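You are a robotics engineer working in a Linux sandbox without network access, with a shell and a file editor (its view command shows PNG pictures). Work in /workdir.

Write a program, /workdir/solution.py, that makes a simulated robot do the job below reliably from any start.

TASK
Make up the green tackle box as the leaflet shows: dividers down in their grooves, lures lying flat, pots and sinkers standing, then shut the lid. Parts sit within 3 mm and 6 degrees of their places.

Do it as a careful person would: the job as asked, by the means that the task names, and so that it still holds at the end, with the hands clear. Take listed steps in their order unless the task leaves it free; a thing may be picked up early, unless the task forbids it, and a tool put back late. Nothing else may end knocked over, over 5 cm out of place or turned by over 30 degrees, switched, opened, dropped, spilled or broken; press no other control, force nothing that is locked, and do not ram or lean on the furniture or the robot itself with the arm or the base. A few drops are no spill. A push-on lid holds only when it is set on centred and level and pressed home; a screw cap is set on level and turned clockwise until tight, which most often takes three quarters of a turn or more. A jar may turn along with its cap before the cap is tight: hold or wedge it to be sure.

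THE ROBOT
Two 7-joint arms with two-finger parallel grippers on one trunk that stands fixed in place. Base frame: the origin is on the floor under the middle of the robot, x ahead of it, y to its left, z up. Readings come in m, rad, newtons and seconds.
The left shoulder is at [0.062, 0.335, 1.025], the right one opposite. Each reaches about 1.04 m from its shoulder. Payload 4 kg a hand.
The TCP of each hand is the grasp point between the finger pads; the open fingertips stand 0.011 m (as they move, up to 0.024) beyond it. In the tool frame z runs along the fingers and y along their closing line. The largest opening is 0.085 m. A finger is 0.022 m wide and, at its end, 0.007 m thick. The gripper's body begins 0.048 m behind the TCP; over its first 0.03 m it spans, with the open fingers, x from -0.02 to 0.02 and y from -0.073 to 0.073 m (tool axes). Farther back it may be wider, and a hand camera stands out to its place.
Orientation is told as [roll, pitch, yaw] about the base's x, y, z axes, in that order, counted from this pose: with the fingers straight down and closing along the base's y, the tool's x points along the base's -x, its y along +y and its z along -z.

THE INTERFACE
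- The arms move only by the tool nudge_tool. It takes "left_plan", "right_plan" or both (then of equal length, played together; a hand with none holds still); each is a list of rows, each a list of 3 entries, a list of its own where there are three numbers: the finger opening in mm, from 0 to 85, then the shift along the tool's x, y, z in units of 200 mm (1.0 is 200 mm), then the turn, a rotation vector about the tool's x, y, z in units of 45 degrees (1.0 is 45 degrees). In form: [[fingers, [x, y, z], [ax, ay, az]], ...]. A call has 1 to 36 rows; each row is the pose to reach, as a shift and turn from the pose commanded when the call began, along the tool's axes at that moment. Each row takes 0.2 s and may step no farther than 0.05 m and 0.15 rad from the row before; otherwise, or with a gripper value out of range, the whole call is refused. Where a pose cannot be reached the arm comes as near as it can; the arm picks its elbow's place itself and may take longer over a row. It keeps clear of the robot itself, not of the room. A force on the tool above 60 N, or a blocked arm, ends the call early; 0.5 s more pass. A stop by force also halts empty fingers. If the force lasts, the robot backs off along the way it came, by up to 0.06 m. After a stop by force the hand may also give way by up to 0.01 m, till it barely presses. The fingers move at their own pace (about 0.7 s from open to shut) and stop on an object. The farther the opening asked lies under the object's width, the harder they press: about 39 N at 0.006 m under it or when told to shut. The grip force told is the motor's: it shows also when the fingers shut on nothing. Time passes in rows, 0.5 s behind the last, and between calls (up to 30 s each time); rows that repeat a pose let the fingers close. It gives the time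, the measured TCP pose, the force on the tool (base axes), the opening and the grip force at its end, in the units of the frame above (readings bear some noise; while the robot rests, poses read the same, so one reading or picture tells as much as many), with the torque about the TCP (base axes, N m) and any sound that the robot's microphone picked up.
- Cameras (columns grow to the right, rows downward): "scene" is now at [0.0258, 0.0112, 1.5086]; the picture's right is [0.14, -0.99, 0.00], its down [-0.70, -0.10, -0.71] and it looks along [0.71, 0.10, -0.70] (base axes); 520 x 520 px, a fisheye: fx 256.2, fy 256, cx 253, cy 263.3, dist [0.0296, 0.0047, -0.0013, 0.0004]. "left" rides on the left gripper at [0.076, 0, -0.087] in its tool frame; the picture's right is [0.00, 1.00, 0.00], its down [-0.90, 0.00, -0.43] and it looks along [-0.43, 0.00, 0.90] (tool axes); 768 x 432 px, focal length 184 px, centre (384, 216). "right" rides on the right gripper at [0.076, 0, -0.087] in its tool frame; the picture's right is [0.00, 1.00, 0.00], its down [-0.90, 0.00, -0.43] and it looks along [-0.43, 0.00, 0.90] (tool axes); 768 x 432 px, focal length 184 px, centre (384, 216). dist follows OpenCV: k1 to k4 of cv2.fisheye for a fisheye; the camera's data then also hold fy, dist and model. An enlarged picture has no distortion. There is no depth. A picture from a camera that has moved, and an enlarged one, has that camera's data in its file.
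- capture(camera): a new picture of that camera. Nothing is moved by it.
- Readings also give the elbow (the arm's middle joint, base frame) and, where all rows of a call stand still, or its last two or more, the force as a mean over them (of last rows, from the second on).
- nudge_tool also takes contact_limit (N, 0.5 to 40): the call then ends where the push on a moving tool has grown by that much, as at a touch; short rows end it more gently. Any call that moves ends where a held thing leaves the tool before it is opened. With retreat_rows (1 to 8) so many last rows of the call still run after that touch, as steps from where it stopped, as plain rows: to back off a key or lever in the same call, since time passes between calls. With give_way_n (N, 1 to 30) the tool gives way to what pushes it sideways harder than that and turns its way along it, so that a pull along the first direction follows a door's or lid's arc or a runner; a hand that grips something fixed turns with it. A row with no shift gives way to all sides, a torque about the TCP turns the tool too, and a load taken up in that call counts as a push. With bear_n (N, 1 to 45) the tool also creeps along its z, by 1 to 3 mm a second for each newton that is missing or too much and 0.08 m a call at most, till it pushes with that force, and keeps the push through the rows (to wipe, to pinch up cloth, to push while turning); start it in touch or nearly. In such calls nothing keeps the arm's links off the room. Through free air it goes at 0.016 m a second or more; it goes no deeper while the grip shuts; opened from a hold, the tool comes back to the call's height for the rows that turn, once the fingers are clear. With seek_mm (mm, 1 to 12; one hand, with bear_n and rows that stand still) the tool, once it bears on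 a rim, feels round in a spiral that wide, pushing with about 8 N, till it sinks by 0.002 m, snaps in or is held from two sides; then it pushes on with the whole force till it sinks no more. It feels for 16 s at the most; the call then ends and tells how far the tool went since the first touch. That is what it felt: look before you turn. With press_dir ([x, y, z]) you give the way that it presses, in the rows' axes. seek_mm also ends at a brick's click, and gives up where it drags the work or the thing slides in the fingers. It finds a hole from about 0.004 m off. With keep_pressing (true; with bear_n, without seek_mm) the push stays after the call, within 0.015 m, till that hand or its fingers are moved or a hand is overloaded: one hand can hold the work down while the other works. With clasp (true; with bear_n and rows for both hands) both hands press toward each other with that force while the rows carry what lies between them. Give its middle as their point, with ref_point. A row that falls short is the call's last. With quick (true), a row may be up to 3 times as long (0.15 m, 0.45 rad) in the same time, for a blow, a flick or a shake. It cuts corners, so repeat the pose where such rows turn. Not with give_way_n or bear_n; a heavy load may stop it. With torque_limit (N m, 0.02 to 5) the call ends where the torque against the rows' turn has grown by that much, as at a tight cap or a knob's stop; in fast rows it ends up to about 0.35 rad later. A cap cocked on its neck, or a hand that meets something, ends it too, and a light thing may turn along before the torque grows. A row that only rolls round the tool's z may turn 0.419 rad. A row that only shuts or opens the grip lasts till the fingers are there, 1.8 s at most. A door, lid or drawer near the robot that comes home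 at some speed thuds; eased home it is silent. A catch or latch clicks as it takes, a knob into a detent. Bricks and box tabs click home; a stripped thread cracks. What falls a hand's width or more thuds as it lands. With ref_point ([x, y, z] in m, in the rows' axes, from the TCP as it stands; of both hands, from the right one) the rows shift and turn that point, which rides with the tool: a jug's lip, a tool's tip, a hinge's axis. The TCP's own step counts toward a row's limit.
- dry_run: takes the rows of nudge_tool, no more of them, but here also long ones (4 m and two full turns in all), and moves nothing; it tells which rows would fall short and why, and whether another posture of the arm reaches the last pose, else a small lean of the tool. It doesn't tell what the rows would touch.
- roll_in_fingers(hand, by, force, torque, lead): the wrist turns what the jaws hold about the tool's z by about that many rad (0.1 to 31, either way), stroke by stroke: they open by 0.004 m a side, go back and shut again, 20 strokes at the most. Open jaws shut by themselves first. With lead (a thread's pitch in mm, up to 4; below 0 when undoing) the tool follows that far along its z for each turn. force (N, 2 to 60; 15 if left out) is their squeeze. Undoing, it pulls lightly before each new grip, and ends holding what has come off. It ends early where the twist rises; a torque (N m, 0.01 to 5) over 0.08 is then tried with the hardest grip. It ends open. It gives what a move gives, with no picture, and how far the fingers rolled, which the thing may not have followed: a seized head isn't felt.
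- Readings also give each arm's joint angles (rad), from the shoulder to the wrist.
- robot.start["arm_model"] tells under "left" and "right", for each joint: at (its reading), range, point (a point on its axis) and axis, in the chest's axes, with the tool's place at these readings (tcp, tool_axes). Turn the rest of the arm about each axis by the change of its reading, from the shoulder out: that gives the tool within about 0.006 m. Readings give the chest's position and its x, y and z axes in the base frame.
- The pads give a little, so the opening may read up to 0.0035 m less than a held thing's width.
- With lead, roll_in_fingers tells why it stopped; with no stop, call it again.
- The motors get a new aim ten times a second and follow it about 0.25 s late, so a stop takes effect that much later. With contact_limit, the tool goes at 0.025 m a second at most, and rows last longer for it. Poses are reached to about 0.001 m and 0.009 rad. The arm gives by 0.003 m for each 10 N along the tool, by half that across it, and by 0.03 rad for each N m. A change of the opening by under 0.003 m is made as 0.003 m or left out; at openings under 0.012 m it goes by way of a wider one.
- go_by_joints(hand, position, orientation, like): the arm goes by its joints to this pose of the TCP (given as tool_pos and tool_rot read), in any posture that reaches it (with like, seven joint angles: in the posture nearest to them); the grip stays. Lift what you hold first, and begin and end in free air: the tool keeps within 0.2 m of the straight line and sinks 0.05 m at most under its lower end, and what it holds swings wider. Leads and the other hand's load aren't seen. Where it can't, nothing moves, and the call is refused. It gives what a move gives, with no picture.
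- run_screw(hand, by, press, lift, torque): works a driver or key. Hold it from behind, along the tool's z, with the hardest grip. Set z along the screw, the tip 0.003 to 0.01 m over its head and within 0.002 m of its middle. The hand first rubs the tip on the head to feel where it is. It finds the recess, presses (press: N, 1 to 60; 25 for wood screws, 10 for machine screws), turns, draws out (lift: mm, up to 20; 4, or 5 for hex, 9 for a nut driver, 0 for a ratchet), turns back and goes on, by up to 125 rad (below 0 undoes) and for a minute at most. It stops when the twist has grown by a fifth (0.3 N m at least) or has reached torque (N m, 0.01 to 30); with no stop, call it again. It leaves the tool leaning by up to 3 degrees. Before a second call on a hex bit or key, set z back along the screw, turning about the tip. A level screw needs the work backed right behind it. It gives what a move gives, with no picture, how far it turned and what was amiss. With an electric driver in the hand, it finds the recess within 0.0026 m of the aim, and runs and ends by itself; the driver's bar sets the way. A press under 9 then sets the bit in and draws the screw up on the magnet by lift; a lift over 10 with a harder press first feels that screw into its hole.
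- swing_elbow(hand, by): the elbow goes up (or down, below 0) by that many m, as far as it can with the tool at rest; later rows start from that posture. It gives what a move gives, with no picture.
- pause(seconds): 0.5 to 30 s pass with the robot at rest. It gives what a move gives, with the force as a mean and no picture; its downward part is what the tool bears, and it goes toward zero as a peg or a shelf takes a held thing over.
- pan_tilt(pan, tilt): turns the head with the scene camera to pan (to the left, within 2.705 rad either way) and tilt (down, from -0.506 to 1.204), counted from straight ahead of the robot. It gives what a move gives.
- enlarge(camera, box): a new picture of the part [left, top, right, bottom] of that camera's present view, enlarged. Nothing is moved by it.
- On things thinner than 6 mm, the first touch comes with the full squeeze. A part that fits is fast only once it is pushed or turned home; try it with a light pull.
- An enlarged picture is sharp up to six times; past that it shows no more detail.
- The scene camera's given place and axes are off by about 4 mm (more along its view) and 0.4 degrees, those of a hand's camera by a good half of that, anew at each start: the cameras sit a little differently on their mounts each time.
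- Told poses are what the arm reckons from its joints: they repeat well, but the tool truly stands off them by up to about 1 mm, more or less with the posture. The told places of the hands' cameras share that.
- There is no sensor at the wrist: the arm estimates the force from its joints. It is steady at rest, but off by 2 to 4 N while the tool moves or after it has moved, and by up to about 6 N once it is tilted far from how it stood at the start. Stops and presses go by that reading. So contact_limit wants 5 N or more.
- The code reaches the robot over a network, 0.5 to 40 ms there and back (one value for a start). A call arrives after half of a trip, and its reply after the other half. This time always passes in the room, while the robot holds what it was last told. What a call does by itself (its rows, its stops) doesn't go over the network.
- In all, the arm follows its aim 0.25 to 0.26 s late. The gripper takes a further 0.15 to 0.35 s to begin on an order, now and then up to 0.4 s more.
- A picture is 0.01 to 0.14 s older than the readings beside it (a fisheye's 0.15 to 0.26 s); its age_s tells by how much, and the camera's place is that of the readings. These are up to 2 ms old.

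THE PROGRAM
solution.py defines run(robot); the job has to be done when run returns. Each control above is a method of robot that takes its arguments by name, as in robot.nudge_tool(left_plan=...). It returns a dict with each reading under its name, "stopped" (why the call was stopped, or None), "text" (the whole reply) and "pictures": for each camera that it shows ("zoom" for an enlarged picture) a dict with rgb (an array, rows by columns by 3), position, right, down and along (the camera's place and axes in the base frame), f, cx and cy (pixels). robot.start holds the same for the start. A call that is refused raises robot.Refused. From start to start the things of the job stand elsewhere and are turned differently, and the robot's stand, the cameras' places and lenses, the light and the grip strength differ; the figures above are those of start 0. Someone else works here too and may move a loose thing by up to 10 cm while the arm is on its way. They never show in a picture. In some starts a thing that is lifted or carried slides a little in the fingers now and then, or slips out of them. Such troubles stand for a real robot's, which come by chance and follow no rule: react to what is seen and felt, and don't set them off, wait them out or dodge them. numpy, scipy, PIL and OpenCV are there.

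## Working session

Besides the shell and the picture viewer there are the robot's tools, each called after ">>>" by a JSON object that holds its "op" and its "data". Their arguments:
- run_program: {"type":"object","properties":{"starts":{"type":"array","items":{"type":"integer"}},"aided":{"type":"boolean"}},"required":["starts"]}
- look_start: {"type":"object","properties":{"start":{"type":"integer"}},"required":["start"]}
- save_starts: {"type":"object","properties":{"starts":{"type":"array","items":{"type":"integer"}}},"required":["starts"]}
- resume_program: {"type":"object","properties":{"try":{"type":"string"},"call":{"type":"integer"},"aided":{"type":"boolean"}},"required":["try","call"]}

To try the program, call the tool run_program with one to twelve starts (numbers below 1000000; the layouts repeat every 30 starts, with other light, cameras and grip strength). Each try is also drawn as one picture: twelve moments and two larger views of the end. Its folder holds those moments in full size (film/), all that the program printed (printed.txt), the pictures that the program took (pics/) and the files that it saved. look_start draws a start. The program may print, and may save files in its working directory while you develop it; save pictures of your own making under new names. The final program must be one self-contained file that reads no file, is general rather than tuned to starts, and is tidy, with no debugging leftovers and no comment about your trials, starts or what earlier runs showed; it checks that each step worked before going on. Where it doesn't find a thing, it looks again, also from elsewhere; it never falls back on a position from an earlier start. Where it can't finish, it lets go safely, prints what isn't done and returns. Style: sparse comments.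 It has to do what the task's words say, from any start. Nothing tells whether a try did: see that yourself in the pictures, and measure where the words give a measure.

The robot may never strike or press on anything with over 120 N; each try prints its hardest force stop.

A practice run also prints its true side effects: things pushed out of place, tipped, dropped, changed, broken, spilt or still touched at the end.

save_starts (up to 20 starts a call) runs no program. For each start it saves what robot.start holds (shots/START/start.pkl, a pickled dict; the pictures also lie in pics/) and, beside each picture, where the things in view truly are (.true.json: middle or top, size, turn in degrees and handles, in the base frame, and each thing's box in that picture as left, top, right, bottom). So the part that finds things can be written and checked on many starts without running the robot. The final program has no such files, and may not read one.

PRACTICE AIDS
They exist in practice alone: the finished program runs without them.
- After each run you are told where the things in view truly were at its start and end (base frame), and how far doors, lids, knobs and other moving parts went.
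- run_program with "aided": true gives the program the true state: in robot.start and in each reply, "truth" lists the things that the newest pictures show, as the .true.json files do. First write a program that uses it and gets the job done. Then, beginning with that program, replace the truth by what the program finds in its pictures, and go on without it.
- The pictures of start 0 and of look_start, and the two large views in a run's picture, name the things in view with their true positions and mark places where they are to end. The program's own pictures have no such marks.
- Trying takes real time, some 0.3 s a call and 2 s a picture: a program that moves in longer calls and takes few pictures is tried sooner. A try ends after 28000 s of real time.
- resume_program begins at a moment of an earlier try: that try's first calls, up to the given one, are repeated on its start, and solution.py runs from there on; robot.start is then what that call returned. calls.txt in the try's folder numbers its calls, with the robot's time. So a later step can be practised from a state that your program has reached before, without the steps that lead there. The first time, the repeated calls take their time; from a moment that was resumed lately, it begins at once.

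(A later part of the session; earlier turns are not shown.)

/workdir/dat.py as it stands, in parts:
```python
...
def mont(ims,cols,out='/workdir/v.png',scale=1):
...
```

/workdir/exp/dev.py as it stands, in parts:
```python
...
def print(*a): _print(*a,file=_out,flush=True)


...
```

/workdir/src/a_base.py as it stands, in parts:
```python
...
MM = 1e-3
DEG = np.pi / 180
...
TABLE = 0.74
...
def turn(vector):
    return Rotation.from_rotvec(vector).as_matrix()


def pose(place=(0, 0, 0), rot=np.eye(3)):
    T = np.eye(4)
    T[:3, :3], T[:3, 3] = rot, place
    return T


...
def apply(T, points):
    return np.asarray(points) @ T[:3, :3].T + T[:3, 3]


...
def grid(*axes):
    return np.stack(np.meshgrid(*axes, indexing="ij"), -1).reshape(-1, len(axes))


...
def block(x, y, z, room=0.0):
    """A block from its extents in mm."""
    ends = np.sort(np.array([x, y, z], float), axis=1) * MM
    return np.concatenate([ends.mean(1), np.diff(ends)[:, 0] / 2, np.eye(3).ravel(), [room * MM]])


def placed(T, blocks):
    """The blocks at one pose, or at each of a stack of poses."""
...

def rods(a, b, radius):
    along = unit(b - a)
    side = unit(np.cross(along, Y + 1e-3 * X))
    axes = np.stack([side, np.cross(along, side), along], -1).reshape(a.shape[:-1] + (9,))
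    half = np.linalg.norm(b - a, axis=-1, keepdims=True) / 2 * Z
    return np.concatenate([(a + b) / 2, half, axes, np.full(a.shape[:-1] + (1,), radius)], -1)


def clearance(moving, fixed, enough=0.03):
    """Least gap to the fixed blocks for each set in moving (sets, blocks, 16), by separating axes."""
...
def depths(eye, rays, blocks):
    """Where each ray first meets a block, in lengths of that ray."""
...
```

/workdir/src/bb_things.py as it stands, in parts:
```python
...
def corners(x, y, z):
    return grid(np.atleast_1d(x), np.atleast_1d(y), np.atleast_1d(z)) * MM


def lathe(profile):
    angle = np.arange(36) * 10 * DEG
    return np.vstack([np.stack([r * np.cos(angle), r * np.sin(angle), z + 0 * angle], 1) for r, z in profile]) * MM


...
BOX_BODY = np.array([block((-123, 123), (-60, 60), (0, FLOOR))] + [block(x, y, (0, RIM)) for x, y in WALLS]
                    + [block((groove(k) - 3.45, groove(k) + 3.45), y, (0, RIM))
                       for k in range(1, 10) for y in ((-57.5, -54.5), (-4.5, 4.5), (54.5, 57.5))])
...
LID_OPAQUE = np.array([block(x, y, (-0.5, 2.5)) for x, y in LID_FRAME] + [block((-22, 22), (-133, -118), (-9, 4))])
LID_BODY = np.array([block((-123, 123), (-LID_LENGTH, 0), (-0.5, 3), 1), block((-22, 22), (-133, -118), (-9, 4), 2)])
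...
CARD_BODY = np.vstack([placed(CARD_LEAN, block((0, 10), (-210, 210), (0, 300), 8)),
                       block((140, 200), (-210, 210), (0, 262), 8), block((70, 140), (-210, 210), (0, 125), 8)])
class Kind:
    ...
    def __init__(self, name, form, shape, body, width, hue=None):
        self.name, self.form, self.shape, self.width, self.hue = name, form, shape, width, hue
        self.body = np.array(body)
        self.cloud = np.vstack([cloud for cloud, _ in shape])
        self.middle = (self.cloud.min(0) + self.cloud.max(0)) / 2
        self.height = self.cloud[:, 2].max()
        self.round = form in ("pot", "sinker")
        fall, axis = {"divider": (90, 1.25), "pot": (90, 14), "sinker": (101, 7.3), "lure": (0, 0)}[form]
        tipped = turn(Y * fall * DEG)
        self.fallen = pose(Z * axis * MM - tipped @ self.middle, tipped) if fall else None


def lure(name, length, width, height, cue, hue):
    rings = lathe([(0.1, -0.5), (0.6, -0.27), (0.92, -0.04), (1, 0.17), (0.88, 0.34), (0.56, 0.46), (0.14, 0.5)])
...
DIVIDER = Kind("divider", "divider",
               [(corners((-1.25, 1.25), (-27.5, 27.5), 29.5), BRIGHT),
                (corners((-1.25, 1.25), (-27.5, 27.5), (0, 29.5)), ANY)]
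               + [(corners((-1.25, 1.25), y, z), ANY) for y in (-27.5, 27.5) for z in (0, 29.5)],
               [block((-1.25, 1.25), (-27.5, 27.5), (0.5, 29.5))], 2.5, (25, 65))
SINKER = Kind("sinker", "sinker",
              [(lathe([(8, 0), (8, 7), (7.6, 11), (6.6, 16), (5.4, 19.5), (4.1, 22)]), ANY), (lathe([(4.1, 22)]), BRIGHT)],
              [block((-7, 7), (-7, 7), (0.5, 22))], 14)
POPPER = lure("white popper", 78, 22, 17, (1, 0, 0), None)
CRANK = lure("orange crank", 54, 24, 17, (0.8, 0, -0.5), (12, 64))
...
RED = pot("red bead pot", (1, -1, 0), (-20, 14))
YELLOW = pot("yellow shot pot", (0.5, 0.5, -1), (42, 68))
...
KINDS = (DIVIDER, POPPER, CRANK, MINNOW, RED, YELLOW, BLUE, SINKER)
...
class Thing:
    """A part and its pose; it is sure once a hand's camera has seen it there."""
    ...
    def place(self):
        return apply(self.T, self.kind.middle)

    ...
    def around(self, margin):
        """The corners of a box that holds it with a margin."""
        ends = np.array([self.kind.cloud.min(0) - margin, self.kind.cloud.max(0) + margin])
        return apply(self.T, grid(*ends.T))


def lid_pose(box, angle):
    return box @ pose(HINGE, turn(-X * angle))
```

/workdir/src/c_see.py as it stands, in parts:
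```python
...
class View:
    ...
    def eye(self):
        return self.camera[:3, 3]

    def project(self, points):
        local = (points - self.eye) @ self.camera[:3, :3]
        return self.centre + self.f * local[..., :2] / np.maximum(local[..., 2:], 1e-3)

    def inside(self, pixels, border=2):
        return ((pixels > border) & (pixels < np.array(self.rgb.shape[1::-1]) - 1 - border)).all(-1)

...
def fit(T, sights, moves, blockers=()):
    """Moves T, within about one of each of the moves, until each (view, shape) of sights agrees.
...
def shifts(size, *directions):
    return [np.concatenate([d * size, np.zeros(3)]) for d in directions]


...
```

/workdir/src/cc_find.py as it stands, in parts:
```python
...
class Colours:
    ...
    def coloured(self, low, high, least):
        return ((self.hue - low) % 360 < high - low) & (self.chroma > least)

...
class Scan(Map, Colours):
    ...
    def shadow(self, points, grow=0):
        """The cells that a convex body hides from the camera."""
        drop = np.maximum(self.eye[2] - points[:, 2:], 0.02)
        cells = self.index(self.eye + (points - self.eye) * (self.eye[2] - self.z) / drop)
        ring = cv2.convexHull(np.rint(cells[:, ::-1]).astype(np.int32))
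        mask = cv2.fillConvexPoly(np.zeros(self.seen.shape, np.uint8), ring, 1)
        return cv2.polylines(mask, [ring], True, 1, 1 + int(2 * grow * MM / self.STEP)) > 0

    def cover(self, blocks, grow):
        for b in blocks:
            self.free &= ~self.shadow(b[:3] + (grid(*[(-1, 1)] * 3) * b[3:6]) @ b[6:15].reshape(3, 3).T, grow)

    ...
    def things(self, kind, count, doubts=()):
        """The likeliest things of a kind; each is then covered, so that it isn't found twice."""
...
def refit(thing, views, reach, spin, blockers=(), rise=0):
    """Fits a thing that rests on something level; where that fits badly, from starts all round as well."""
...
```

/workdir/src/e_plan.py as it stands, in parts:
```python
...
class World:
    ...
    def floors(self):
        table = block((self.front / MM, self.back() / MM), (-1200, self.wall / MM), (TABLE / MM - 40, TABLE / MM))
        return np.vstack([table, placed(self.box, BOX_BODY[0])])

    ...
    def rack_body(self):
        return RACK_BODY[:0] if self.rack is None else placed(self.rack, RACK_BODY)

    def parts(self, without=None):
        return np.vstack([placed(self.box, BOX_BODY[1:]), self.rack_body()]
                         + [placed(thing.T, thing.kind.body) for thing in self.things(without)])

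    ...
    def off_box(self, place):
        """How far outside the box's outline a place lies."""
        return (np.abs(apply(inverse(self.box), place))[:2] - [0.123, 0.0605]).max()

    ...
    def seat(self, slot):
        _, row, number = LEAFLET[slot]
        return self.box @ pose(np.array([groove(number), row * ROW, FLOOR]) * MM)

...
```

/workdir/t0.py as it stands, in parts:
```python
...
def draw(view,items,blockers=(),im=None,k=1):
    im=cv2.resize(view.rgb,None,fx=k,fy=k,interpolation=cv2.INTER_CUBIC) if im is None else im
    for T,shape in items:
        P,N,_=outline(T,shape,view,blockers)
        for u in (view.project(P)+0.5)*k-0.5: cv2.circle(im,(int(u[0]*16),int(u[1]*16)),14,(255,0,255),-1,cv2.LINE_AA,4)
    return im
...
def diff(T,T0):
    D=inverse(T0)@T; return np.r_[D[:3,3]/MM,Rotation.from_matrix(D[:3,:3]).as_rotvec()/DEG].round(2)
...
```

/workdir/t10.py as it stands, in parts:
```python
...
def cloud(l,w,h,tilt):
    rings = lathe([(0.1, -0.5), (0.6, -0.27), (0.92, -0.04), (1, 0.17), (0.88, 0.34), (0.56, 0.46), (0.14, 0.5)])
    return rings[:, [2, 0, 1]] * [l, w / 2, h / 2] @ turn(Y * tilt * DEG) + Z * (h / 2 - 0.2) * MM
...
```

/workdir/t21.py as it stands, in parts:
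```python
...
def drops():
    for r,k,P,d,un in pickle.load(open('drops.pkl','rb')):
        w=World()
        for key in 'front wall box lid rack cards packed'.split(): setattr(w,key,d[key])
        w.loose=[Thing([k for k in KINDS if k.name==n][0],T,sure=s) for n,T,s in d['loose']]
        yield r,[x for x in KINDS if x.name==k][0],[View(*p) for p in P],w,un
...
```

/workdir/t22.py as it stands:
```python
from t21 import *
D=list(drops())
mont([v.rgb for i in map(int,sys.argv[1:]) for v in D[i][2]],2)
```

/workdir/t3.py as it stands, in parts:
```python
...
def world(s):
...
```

View /workdir/v.png

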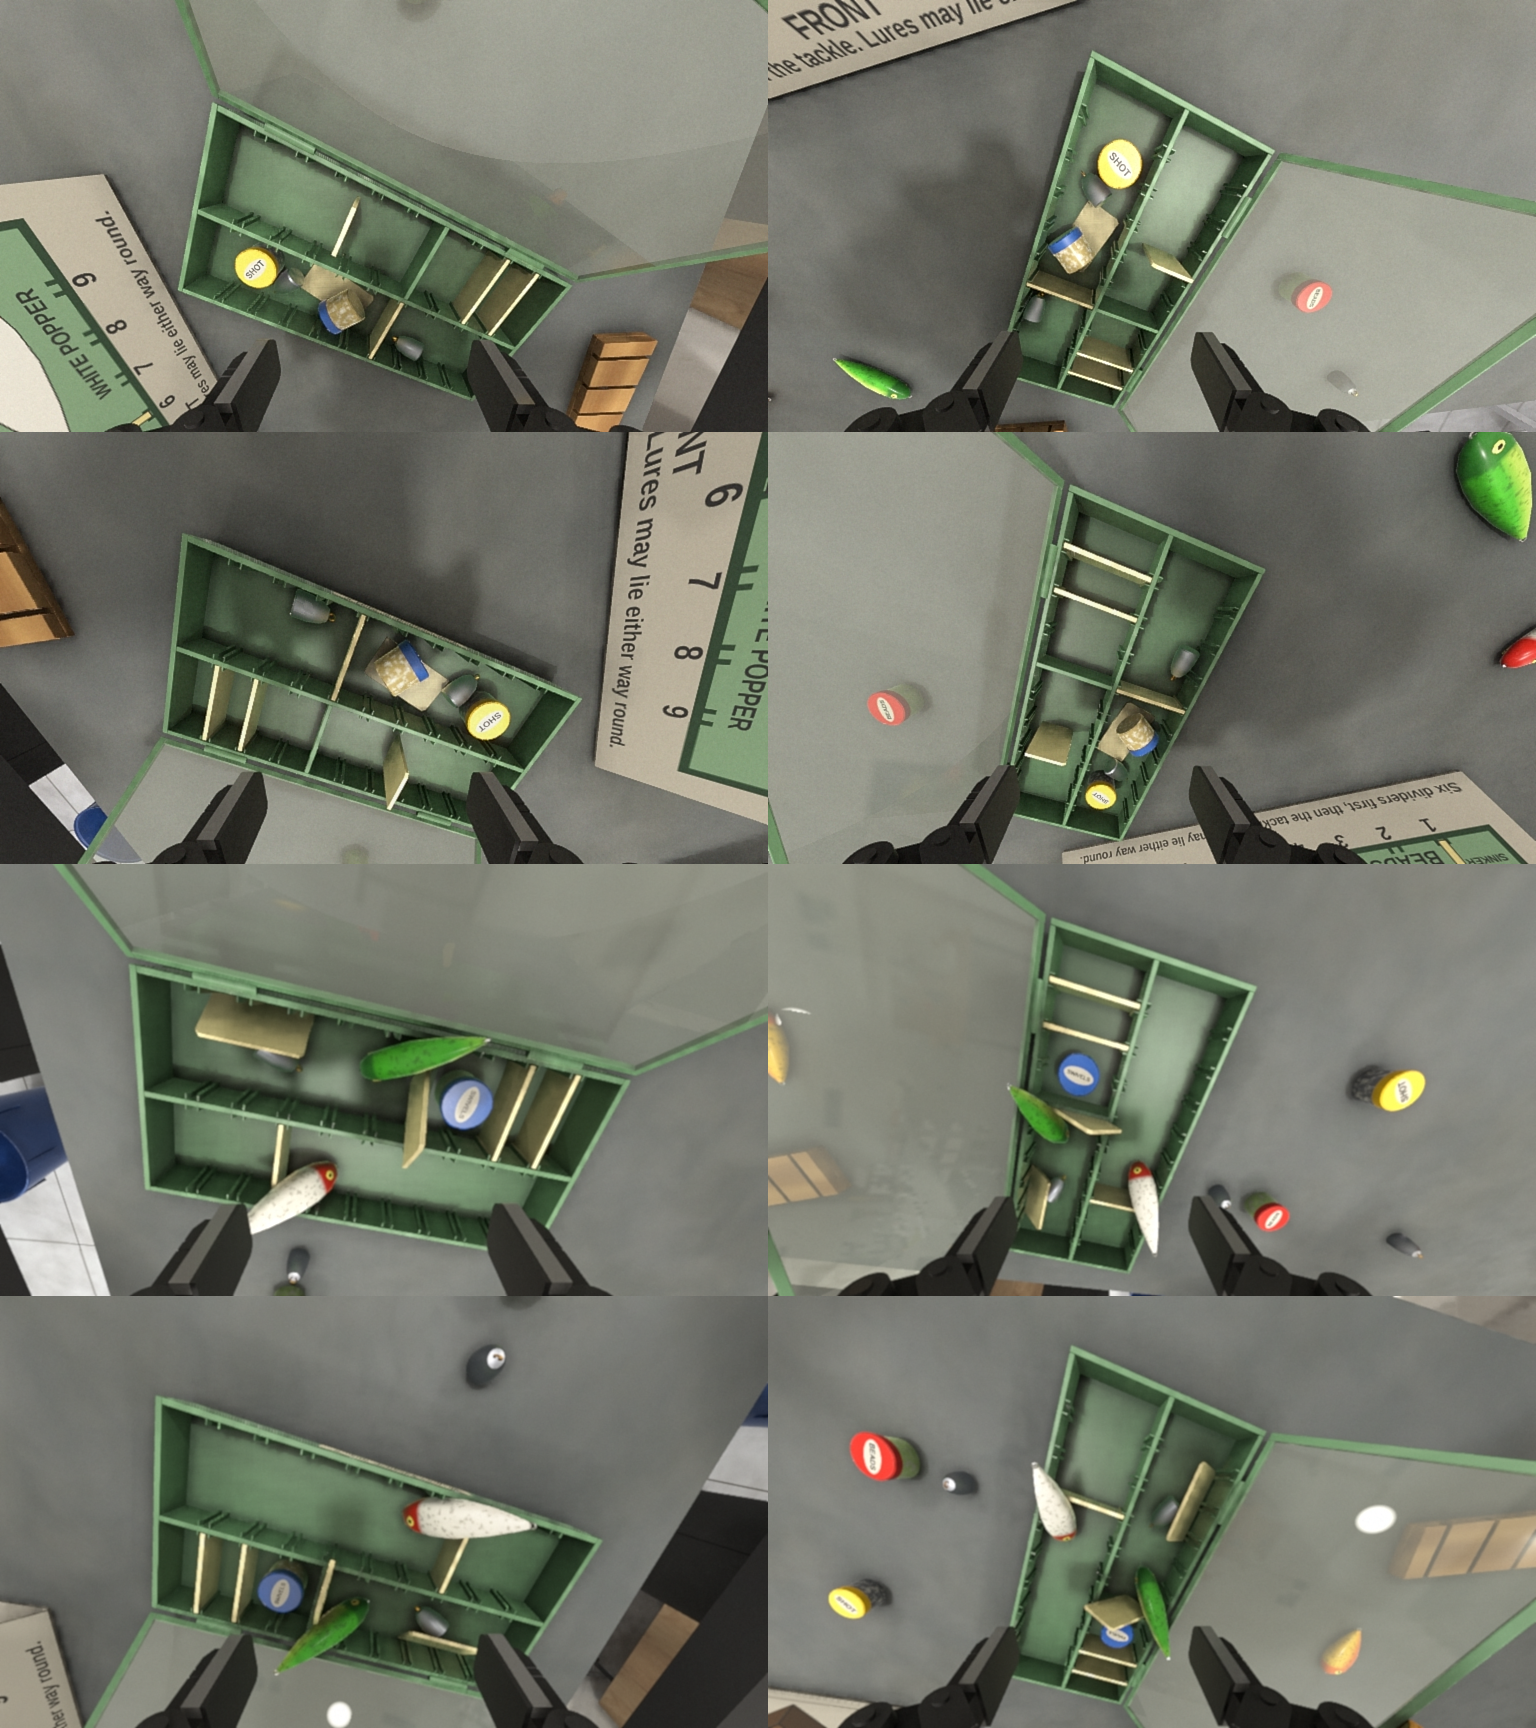

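```bash
cd /workdir
cat > src/cd_stray.py <<'E'


# ---------------------------------------------------------------- finding what has fallen

class Sight(Colours):
    """A hand's view at half size, with the depth of everything that is known to be in it."""

    def __init__(self, view, world):
        self.view, log = view, view.log[::2, ::2]
        pixels = grid(*map(np.arange, log.shape[:2]))[:, ::-1].reshape(log.shape[:2] + (2,)) * 2
        self.rays = np.dstack([(pixels - view.centre) / view.f, np.ones(log.shape[:2])]) @ view.camera[:3, :3].T
        lid = lid_pose(world.box, world.lid)
        table, box, rack = map(self.render, (world.floors()[:1], placed(world.box, BOX_BODY), world.rack_body()))
        covers = [placed(thing.T, thing.kind.body) for thing in world.things()] + [view.blockers, placed(lid, LID_OPAQUE)]
        cover = ndimage.minimum_filter(self.render(np.vstack(covers + [placed(card, CARD_BODY[0]) for card in world.cards])), 5)
        self.depth = np.min([table, box, rack, cover], axis=0)
        self.covered = (cover <= self.depth) | np.isinf(self.depth)
        self.in_box, self.on_rack = np.isfinite(box), ndimage.binary_dilation(np.isfinite(rack), iterations=2)
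        self.veiled = self.render(placed(lid, LID_BODY)) < self.depth
        bare = ~(self.covered | self.in_box | self.on_rack | self.veiled)
        super().__init__(log - np.median(log[bare if bare.sum() > 200 else ~self.covered], axis=0))

    def render(self, blocks):
        depth = np.full(self.rays.shape[:2], np.inf)
        for b in blocks:
            pixels = np.clip(self.view.project(ends(b)) / 2, 0, 1000).astype(int)
            window = np.s_[pixels[:, 1].min():pixels[:, 1].max() + 2, pixels[:, 0].min():pixels[:, 0].max() + 2]
            rays = self.rays[window]
            depth[window] = np.minimum(depth[window], depths(self.view.eye, rays.reshape(-1, 3), b[None]).reshape(rays.shape[:2]))
        return depth

    def evidence(self, kind):
        if kind is SINKER:
            green = self.chroma * np.cos((self.hue - 150) * DEG)
            grey = (green < 0.4 * np.median(green[self.in_box]) if self.in_box.any() else False) & (self.chroma < 0.13)
            return np.where(ndimage.binary_erosion(self.in_box), grey, (np.abs(self.local) > 0.15) & (self.chroma < 0.13))
        if kind is DIVIDER:
            return self.coloured(35, 80, 0.1) & (self.chroma < 0.55)
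        if kind is POPPER:
            return (self.light > 0.25) & (self.local > 0.1) & (self.chroma < 0.16) | self.coloured(*RED.hue, 0.3)
        least = np.where(self.veiled, 0.15, 0.45 if kind.form == "lure" else 0.3)
        return ndimage.binary_fill_holes(self.coloured(*kind.hue, least))

    def mark(self, kind):
        """Maps how much each pixel speaks for a kind, or against it."""
        marked = ndimage.binary_closing(self.evidence(kind))
        inward = ndimage.distance_transform_edt(marked) - ndimage.distance_transform_edt(~marked)
        self.marks = np.clip(0.4 + 0.5 * inward, -1.5, 1).astype(np.float32)
        doubtful = self.covered | self.on_rack & (kind in (CRANK, YELLOW))
        self.marks[doubtful] = np.minimum(self.marks[doubtful], 0)

    def votes(self, points):
        """The marks at points (sets, points, 3), and which of the points nothing known hides."""
        pixels = self.view.project(points)
        half = (pixels / 2).astype(np.float32)
        depth = cv2.remap(np.float32(np.minimum(self.depth, 9)), half, None, cv2.INTER_NEAREST)
        seen = (points - self.view.eye) @ self.view.camera[:3, 2] < depth + MM
        return cv2.remap(self.marks, half, None, cv2.INTER_LINEAR), seen & (depth > 0)


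def probes(kind):
    """Points of a part that show its colour, and the way that each faces if it can be turned away."""
    if kind.form == "pot":
        band, top = lathe([(13.6, 20), (13.6, 24.5)])[::3], lathe([(12, 26)])[::4]
        return np.vstack([band, top]), np.vstack([band * [1, 1, 0], np.tile(Z, (len(top), 1))])
    points = (corners(0, np.linspace(-26.5, 26.5, 7), np.linspace(1, 28.5, 4)) if kind is DIVIDER
              else kind.middle + 0.93 * (kind.cloud[::7] - kind.middle))
    return points, np.zeros_like(points)


def support(kind, poses, sights, fixed):
    """How well the pictures speak for each pose; one that floats or sticks in something counts less."""
    points, facing = probes(kind)
    points, facing = (a @ poses[:, :3, :3].transpose(0, 2, 1) for a in (points, facing))
    points, total, count = points + poses[:, None, :3, 3], 0, 0
    for sight in sights:
        marks, seen = sight.votes(points)
        front = (facing * (sight.view.eye - points)).sum(2) >= 0
        total, count = total + (marks * seen * front).sum(1), count + (0.3 + 0.7 * seen * front).sum(1)
    core = kind.body.copy()
    core[:, 3:6] *= 0.75
    gap = clearance(placed(poses, core), fixed, 0.012) / MM
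    return total / count - 0.08 * np.maximum(-gap, 0) - 0.03 * np.maximum(gap - 7, 0)


def climb(kind, poses, sights, fixed, free, random):
    """The best supported pose near any of the poses; unless it is free, it only moves on the level."""
    for size in (6, 4, 2.7, 1.8, 1.2, 0.8):
        best = poses[np.argsort(-support(kind, poses, sights, fixed))[:16]]
        poses = best[random.integers(len(best), size=400)] @ pose(kind.middle)
        steps = size * random.normal(size=(400, 6)) * random.uniform(size=(400, 1)) * [1, 1, free, free, free, 1]
        poses[:, :3, :3] = turn(steps[:, 3:] * MM / np.linalg.norm(kind.cloud[0] - kind.middle)) @ poses[:, :3, :3]
        poses[:, :3, 3] += steps[:, :3] * MM
        poses = np.vstack([best, poses @ pose(-kind.middle)])
    values = support(kind, poses, sights, fixed)
    return poses[values.argmax()]


def clumps(sights, place):
    """Groups of points round a place at which the pictures agree on something; the largest first."""
    axes = [np.arange(-0.17, 0.17, 3 * MM)] * 2 + [np.arange(2, 62, 3) * MM]
    points = (grid(*axes) + [*place[:2], TABLE]).reshape(len(axes[0]), -1, 3)
    votes = np.array([marks * seen for marks, seen in (sight.votes(points) for sight in sights)])
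    agreed = ((votes > 0.5).sum(0) >= 2) & (np.minimum(votes, 0).sum(0) > -0.5)
    labels = ndimage.label(agreed.reshape([len(axis) for axis in axes]), np.ones((3, 3, 3)))[0].reshape(agreed.shape)
    sizes = np.bincount(labels[agreed], minlength=1)
    return [points[labels == label] for label in np.argsort(-sizes)[:4] if sizes[label] >= 8]


def polish(kind, T, views, screens, free):
    """Fits the outline, from a pose that is nearly right."""
    if not free:
        return refit(Thing(kind, T), views, 2.5 * MM, 5 * DEG, screens)
    for sort, spin in ((kind.round, 2), (kind.form == "lure", 0)):
        if sort:
            break
    else:
        spin = None
    axes = [T[:3, k] for k in range(3) if k != spin]
    swings = [np.concatenate([np.cross(axis, -T[:3, :3] @ kind.middle), axis]) * 6 * DEG for axis in axes]
    return fit(T, [(view, kind.shape) for view in views], shifts(2 * MM, X, Y, Z) + swings, screens)


def locate(kind, views, place, world):
    """A part of a kind that lies near a place, in whatever way it has fallen; or None."""
    sights, random, found = [Sight(view, world) for view in views], np.random.default_rng(0), []
    fixed, screens = np.vstack([world.floors(), world.parts()]), [world.screens()]
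    for sight in sights:
        sight.mark(kind)
    for clump in clumps(sights, place):
        middle = clump.mean(0)
        floor = world.seat(0)[2, 3] if world.off_box(middle) < 0 else TABLE
        for rest, price in kind.rests + [(None, 0.06)]:
            spots = clump[random.integers(len(clump), size=2500)] + random.normal(size=(2500, 3)) * 3 * MM
            poses = np.tile(np.eye(4), (len(spots), 1, 1))
            poses[:, :3, :3] = turn(random.uniform(0, 2 * np.pi, (len(spots), 1)) * Z)
            if rest is None:
                poses[:, :3, :3] = Rotation.random(len(spots), random).as_matrix()
                poses[:, :3, 3] = spots - poses[:, :3, :3] @ kind.middle
            else:
                poses[:, :3, 3] = spots * [1, 1, 0] + floor * Z
                poses = poses @ rest
            T = climb(kind, poses, sights, fixed, rest is None, random)
            before = support(kind, T[None], sights, fixed)[0]
            if before > 0.1:
                T, quality = polish(kind, T, views, screens, rest is None)
                after = support(kind, T[None], sights, fixed)[0]
                found.append((quality + after - price, Thing(kind, T, quality, True), before, after, price))
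    return sorted(found, key=lambda f: -f[0])
E
python - <<'E'
import re
p='src/a_base.py'; s=open(p).read()
s=s.replace('''def rods(a, b, radius):''','''def ends(b):
    """The corners of a block, its room included."""
    return b[:3] + (grid(*[(-1, 1)] * 3) * (b[3:6] + b[15])) @ b[6:15].reshape(3, 3).T


def rods(a, b, radius):''')
s=s.replace('''    ends = np.sort(np.array([x, y, z], float), axis=1) * MM
    return np.concatenate([ends.mean(1), np.diff(ends)[:, 0] / 2,''','''    spans = np.sort(np.array([x, y, z], float), axis=1) * MM
    return np.concatenate([spans.mean(1), np.diff(spans)[:, 0] / 2,''')
open(p,'w').write(s)
p='src/bb_things.py'; s=open(p).read()
s=s.replace('''        self.fallen = pose(Z * axis * MM - tipped @ self.middle, tipped) if fall else None
''','''        self.fallen = pose(Z * axis * MM - tipped @ self.middle, tipped) if fall else None
        self.flip = pose(self.middle) @ pose(rot=turn(X * np.pi)) @ pose(-self.middle)
        self.rests = [(pose(), 0)] + [(self.fallen, 0.02)] * bool(fall) + [(self.flip, 0.05)] * (form == "pot")
''')
s=s.replace('''        ends = np.array([self.kind.cloud.min(0) - margin, self.kind.cloud.max(0) + margin])
        return apply(self.T, grid(*ends.T))''','''        return apply(self.T, grid(*zip(self.kind.cloud.min(0) - margin, self.kind.cloud.max(0) + margin)))''')
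open(p,'w').write(s)
p='src/cc_find.py'; s=open(p).read()
s=s.replace("self.shadow(b[:3] + (grid(*[(-1, 1)] * 3) * b[3:6]) @ b[6:15].reshape(3, 3).T, grow)","self.shadow(ends(b), grow)")
open(p,'w').write(s)
E
cat > t23.py <<'E'
from t21 import *
D=list(drops())
sel=[int(a) for a in sys.argv[1:]] or range(len(D))
ims=[]
for i in sel:
    r,kind,V,w,un=D[i]; mid=apply(w.box,0.02*Z)
    for k in KINDS:
        tr=[t for t in un if k.name in t['name']]
        for n in range(len(tr)):
            t0=time.time(); F=locate(k,V,mid,w); dt=time.time()-t0
            if not F: print(i,k.name,'NONE'); break
            s,th,b,a,pr=F[0]; t=min(tr,key=lambda t:np.linalg.norm(th.place-t['centre'])); e=(th.place-t['centre'])/MM
            tilt=np.arccos(np.clip(th.T[2,2],-1,1))/DEG
            if k is kind or len(sel)<6: print(i,k.name[:10],'err',e.round(1),f"tilt {tilt:.0f}/{t['tilt']} q{th.quality:.2f} s{b:.2f}>{a:.2f} p{pr} {dt:.1f}s",'next',[(round(f[0]-s,2),f[4]) for f in F[1:3]],'BAD' if np.linalg.norm(e[:2])>4 else '',flush=True)
            w.loose.append(th)
    if len(sel)<6: ims+=[draw(v,[(t.T,t.kind.shape) for t in w.loose if t.quality],[w.screens()[:0]]) for v in V[:4 if len(sel)<3 else 2]]
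if ims: mont(ims,2)
E
python t23.py 0 11 42
```

```text
0 divider err [-0.2  0.6 -0. ] tilt 90/90 q0.77 s0.89>0.86 p0.06 1.6s next [(np.float64(-0.81), 0), (np.float64(-1.06), 0.06)] 
11 divider err [-1.  -0.2 -0.1] tilt 88/90 q0.79 s0.83>0.80 p0.06 2.4s next [(np.float64(-0.11), 0.02), (np.float64(-0.19), 0)] 
11 divider err [-0.6  0.1  0. ] tilt 90/90 q0.65 s0.80>0.79 p0.02 2.2s next [(np.float64(-0.08), 0), (np.float64(-0.27), 0.06)] 
11 yellow sho err [ 0.  -0.8 -0.2] tilt 0/0 q0.76 s0.78>0.78 p0 1.5s next [(np.float64(-0.25), 0.06), (np.float64(-0.48), 0.02)] 
11 blue swive err [ 0.2 -0.1  1.7] tilt 91/91 q0.78 s0.23>0.19 p0.06 0.9s next [] 
11 sinker err [-4.8  3.1  1.9] tilt 10/101 q0.60 s0.48>0.29 p0.06 2.0s next [(np.float64(-0.02), 0), (np.float64(-0.25), 0.02)] BAD
11 sinker err [-8.4 41.3 -5.4] tilt 89/101 q0.21 s0.46>0.41 p0.06 1.9s next [(np.float64(-0.0), 0), (np.float64(-0.04), 0.06)] BAD
42 divider err [ 0.3  1.8 -0.3] tilt 145/140 q0.74 s0.98>0.95 p0.06 2.2s next [(np.float64(-0.19), 0.06), (np.float64(-0.58), 0)] 
42 divider err [-0.5  0.1  0.2] tilt 51/132 q0.67 s0.84>0.82 p0.06 1.4s next [(np.float64(-0.72), 0)] 
42 white popp err [-2.9 -2.5  9.5] tilt 93/49 q0.45 s0.53>0.48 p0.06 0.8s next [] 
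42 green minn err [0.9 0.5 4.2] tilt 87/102 q0.63 s0.91>0.70 p0.06 0.9s next [(np.float64(-1.1), 0)] 
42 sinker err [-4.1  4.   3.5] tilt 0/101 q0.52 s0.63>0.60 p0 1.4s next [(np.float64(-0.05), 0.06), (np.float64(-0.28), 0.02)] BAD
```

View /workdir/v.png

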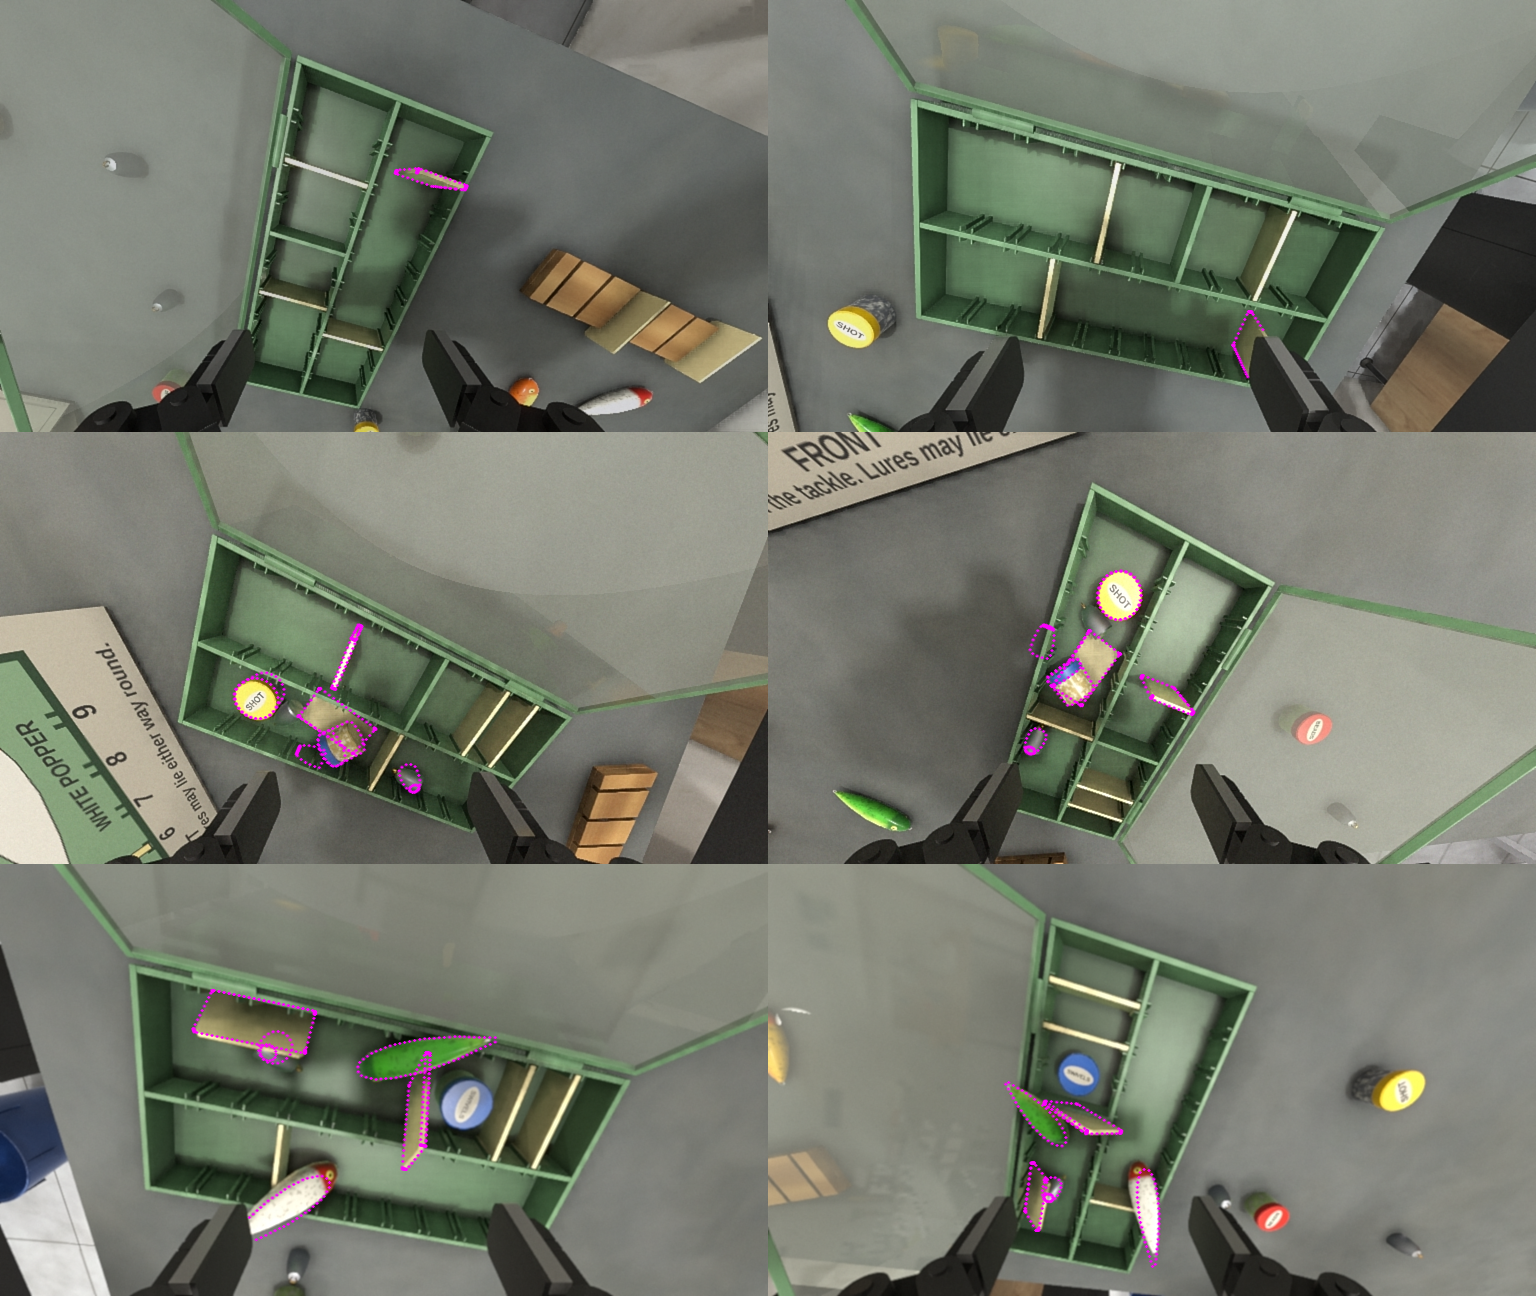

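```bash
cd /workdir; cat > t24.py <<'E'
from t21 import *
D=list(drops()); ims=[]
k=[k for k in KINDS if sys.argv[1] in k.name][0]
for i in map(int,sys.argv[2:]):
    r,kind,V,w,un=D[i]
    t=[t for t in un if k.name in t['name']][-1]
    for v in V:
        s=Sight(v,w); s.mark(k); u=(v.project(np.array(t['centre']))/2).astype(int); R=36
        def c(a): 
            a=np.pad(a,((R,R),(R,R))+((0,0),)*(a.ndim-2)); return cv2.resize(np.uint8(np.clip(a[u[1]:u[1]+2*R,u[0]:u[0]+2*R],0,255)),(190,190),interpolation=cv2.INTER_NEAREST) if v.inside(u*2.) else np.zeros((190,190),np.uint8)
        ims+=[c(255*(v.rgb[::2,::2]/255)**0.7),c(150+100*s.marks)]
mont(ims,8)
E
python t24.py sinker 3 8 11 19 33 34 43
```

```text
(no output)
```

View /workdir/v.png

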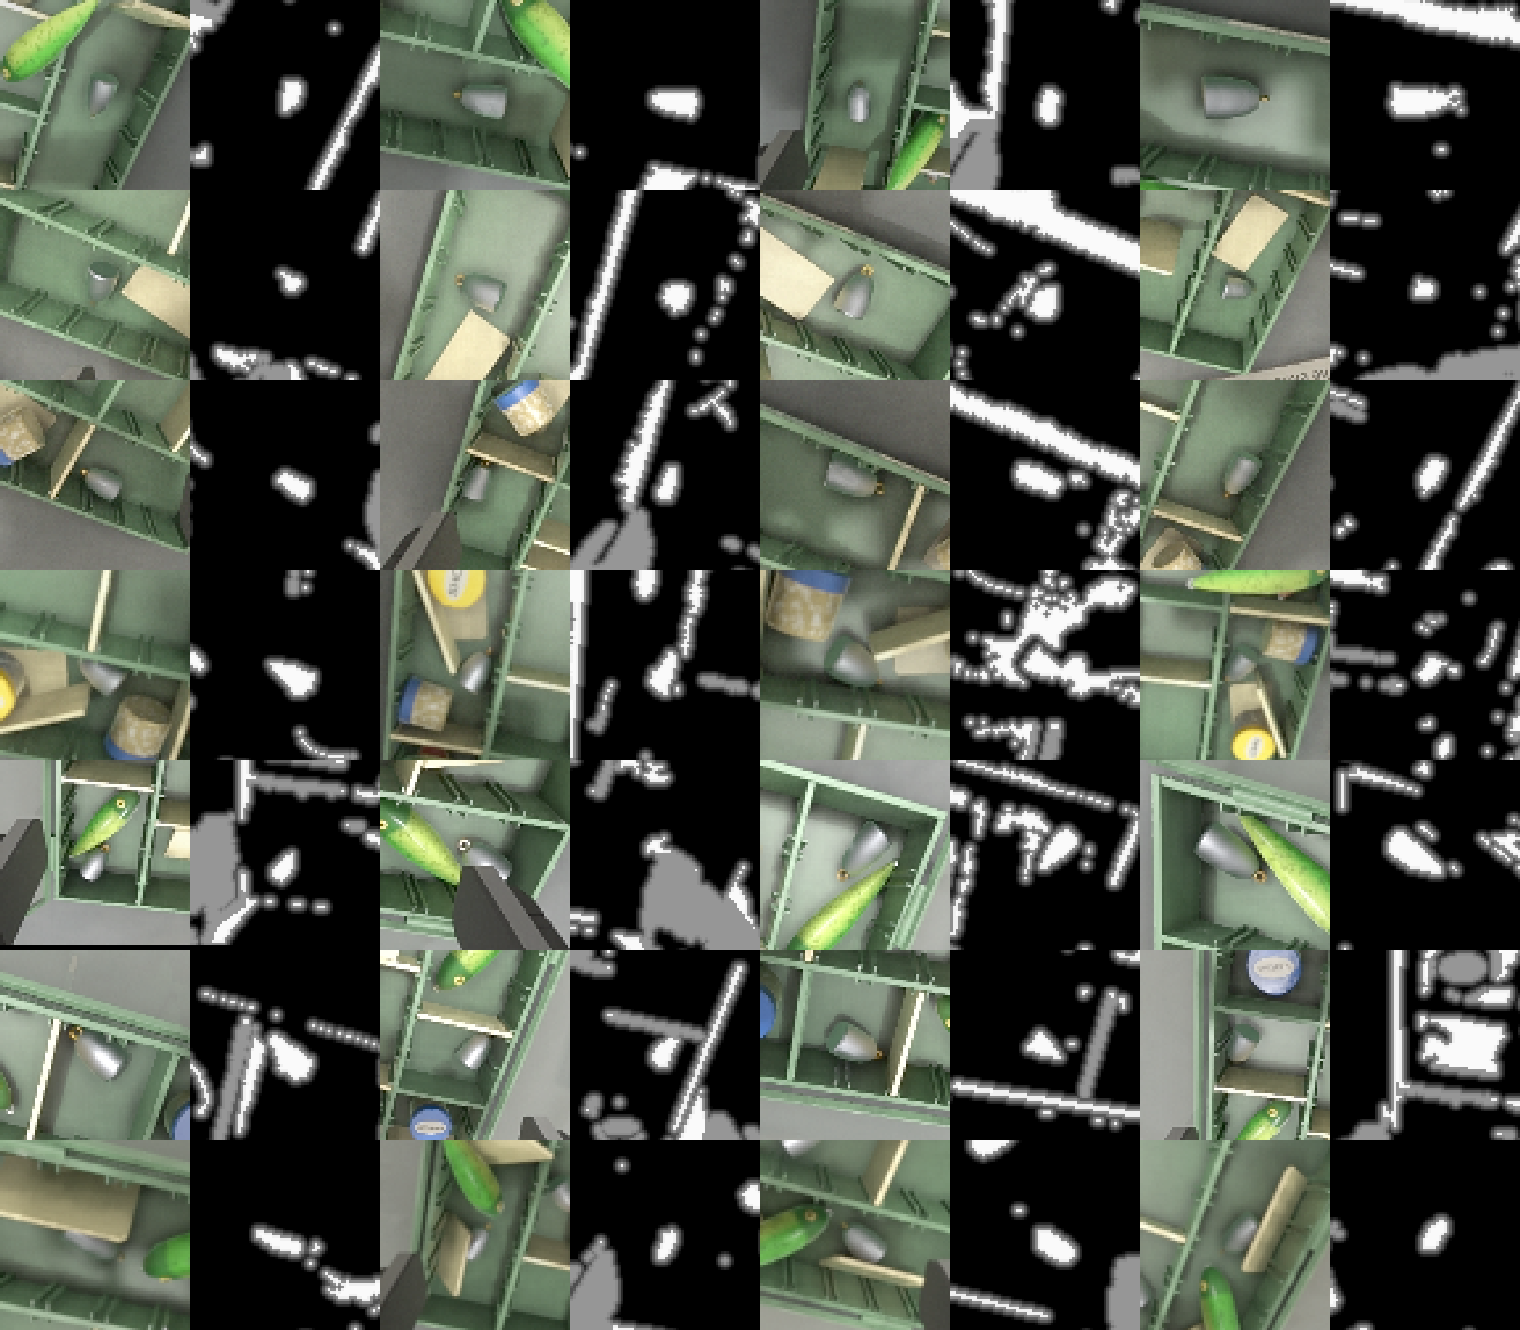

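```bash
cd /workdir; sed -i 's/R=36/R=50/' t24.py; python t24.py popper 5 26 31 42 50
```

```text
(no output)
```

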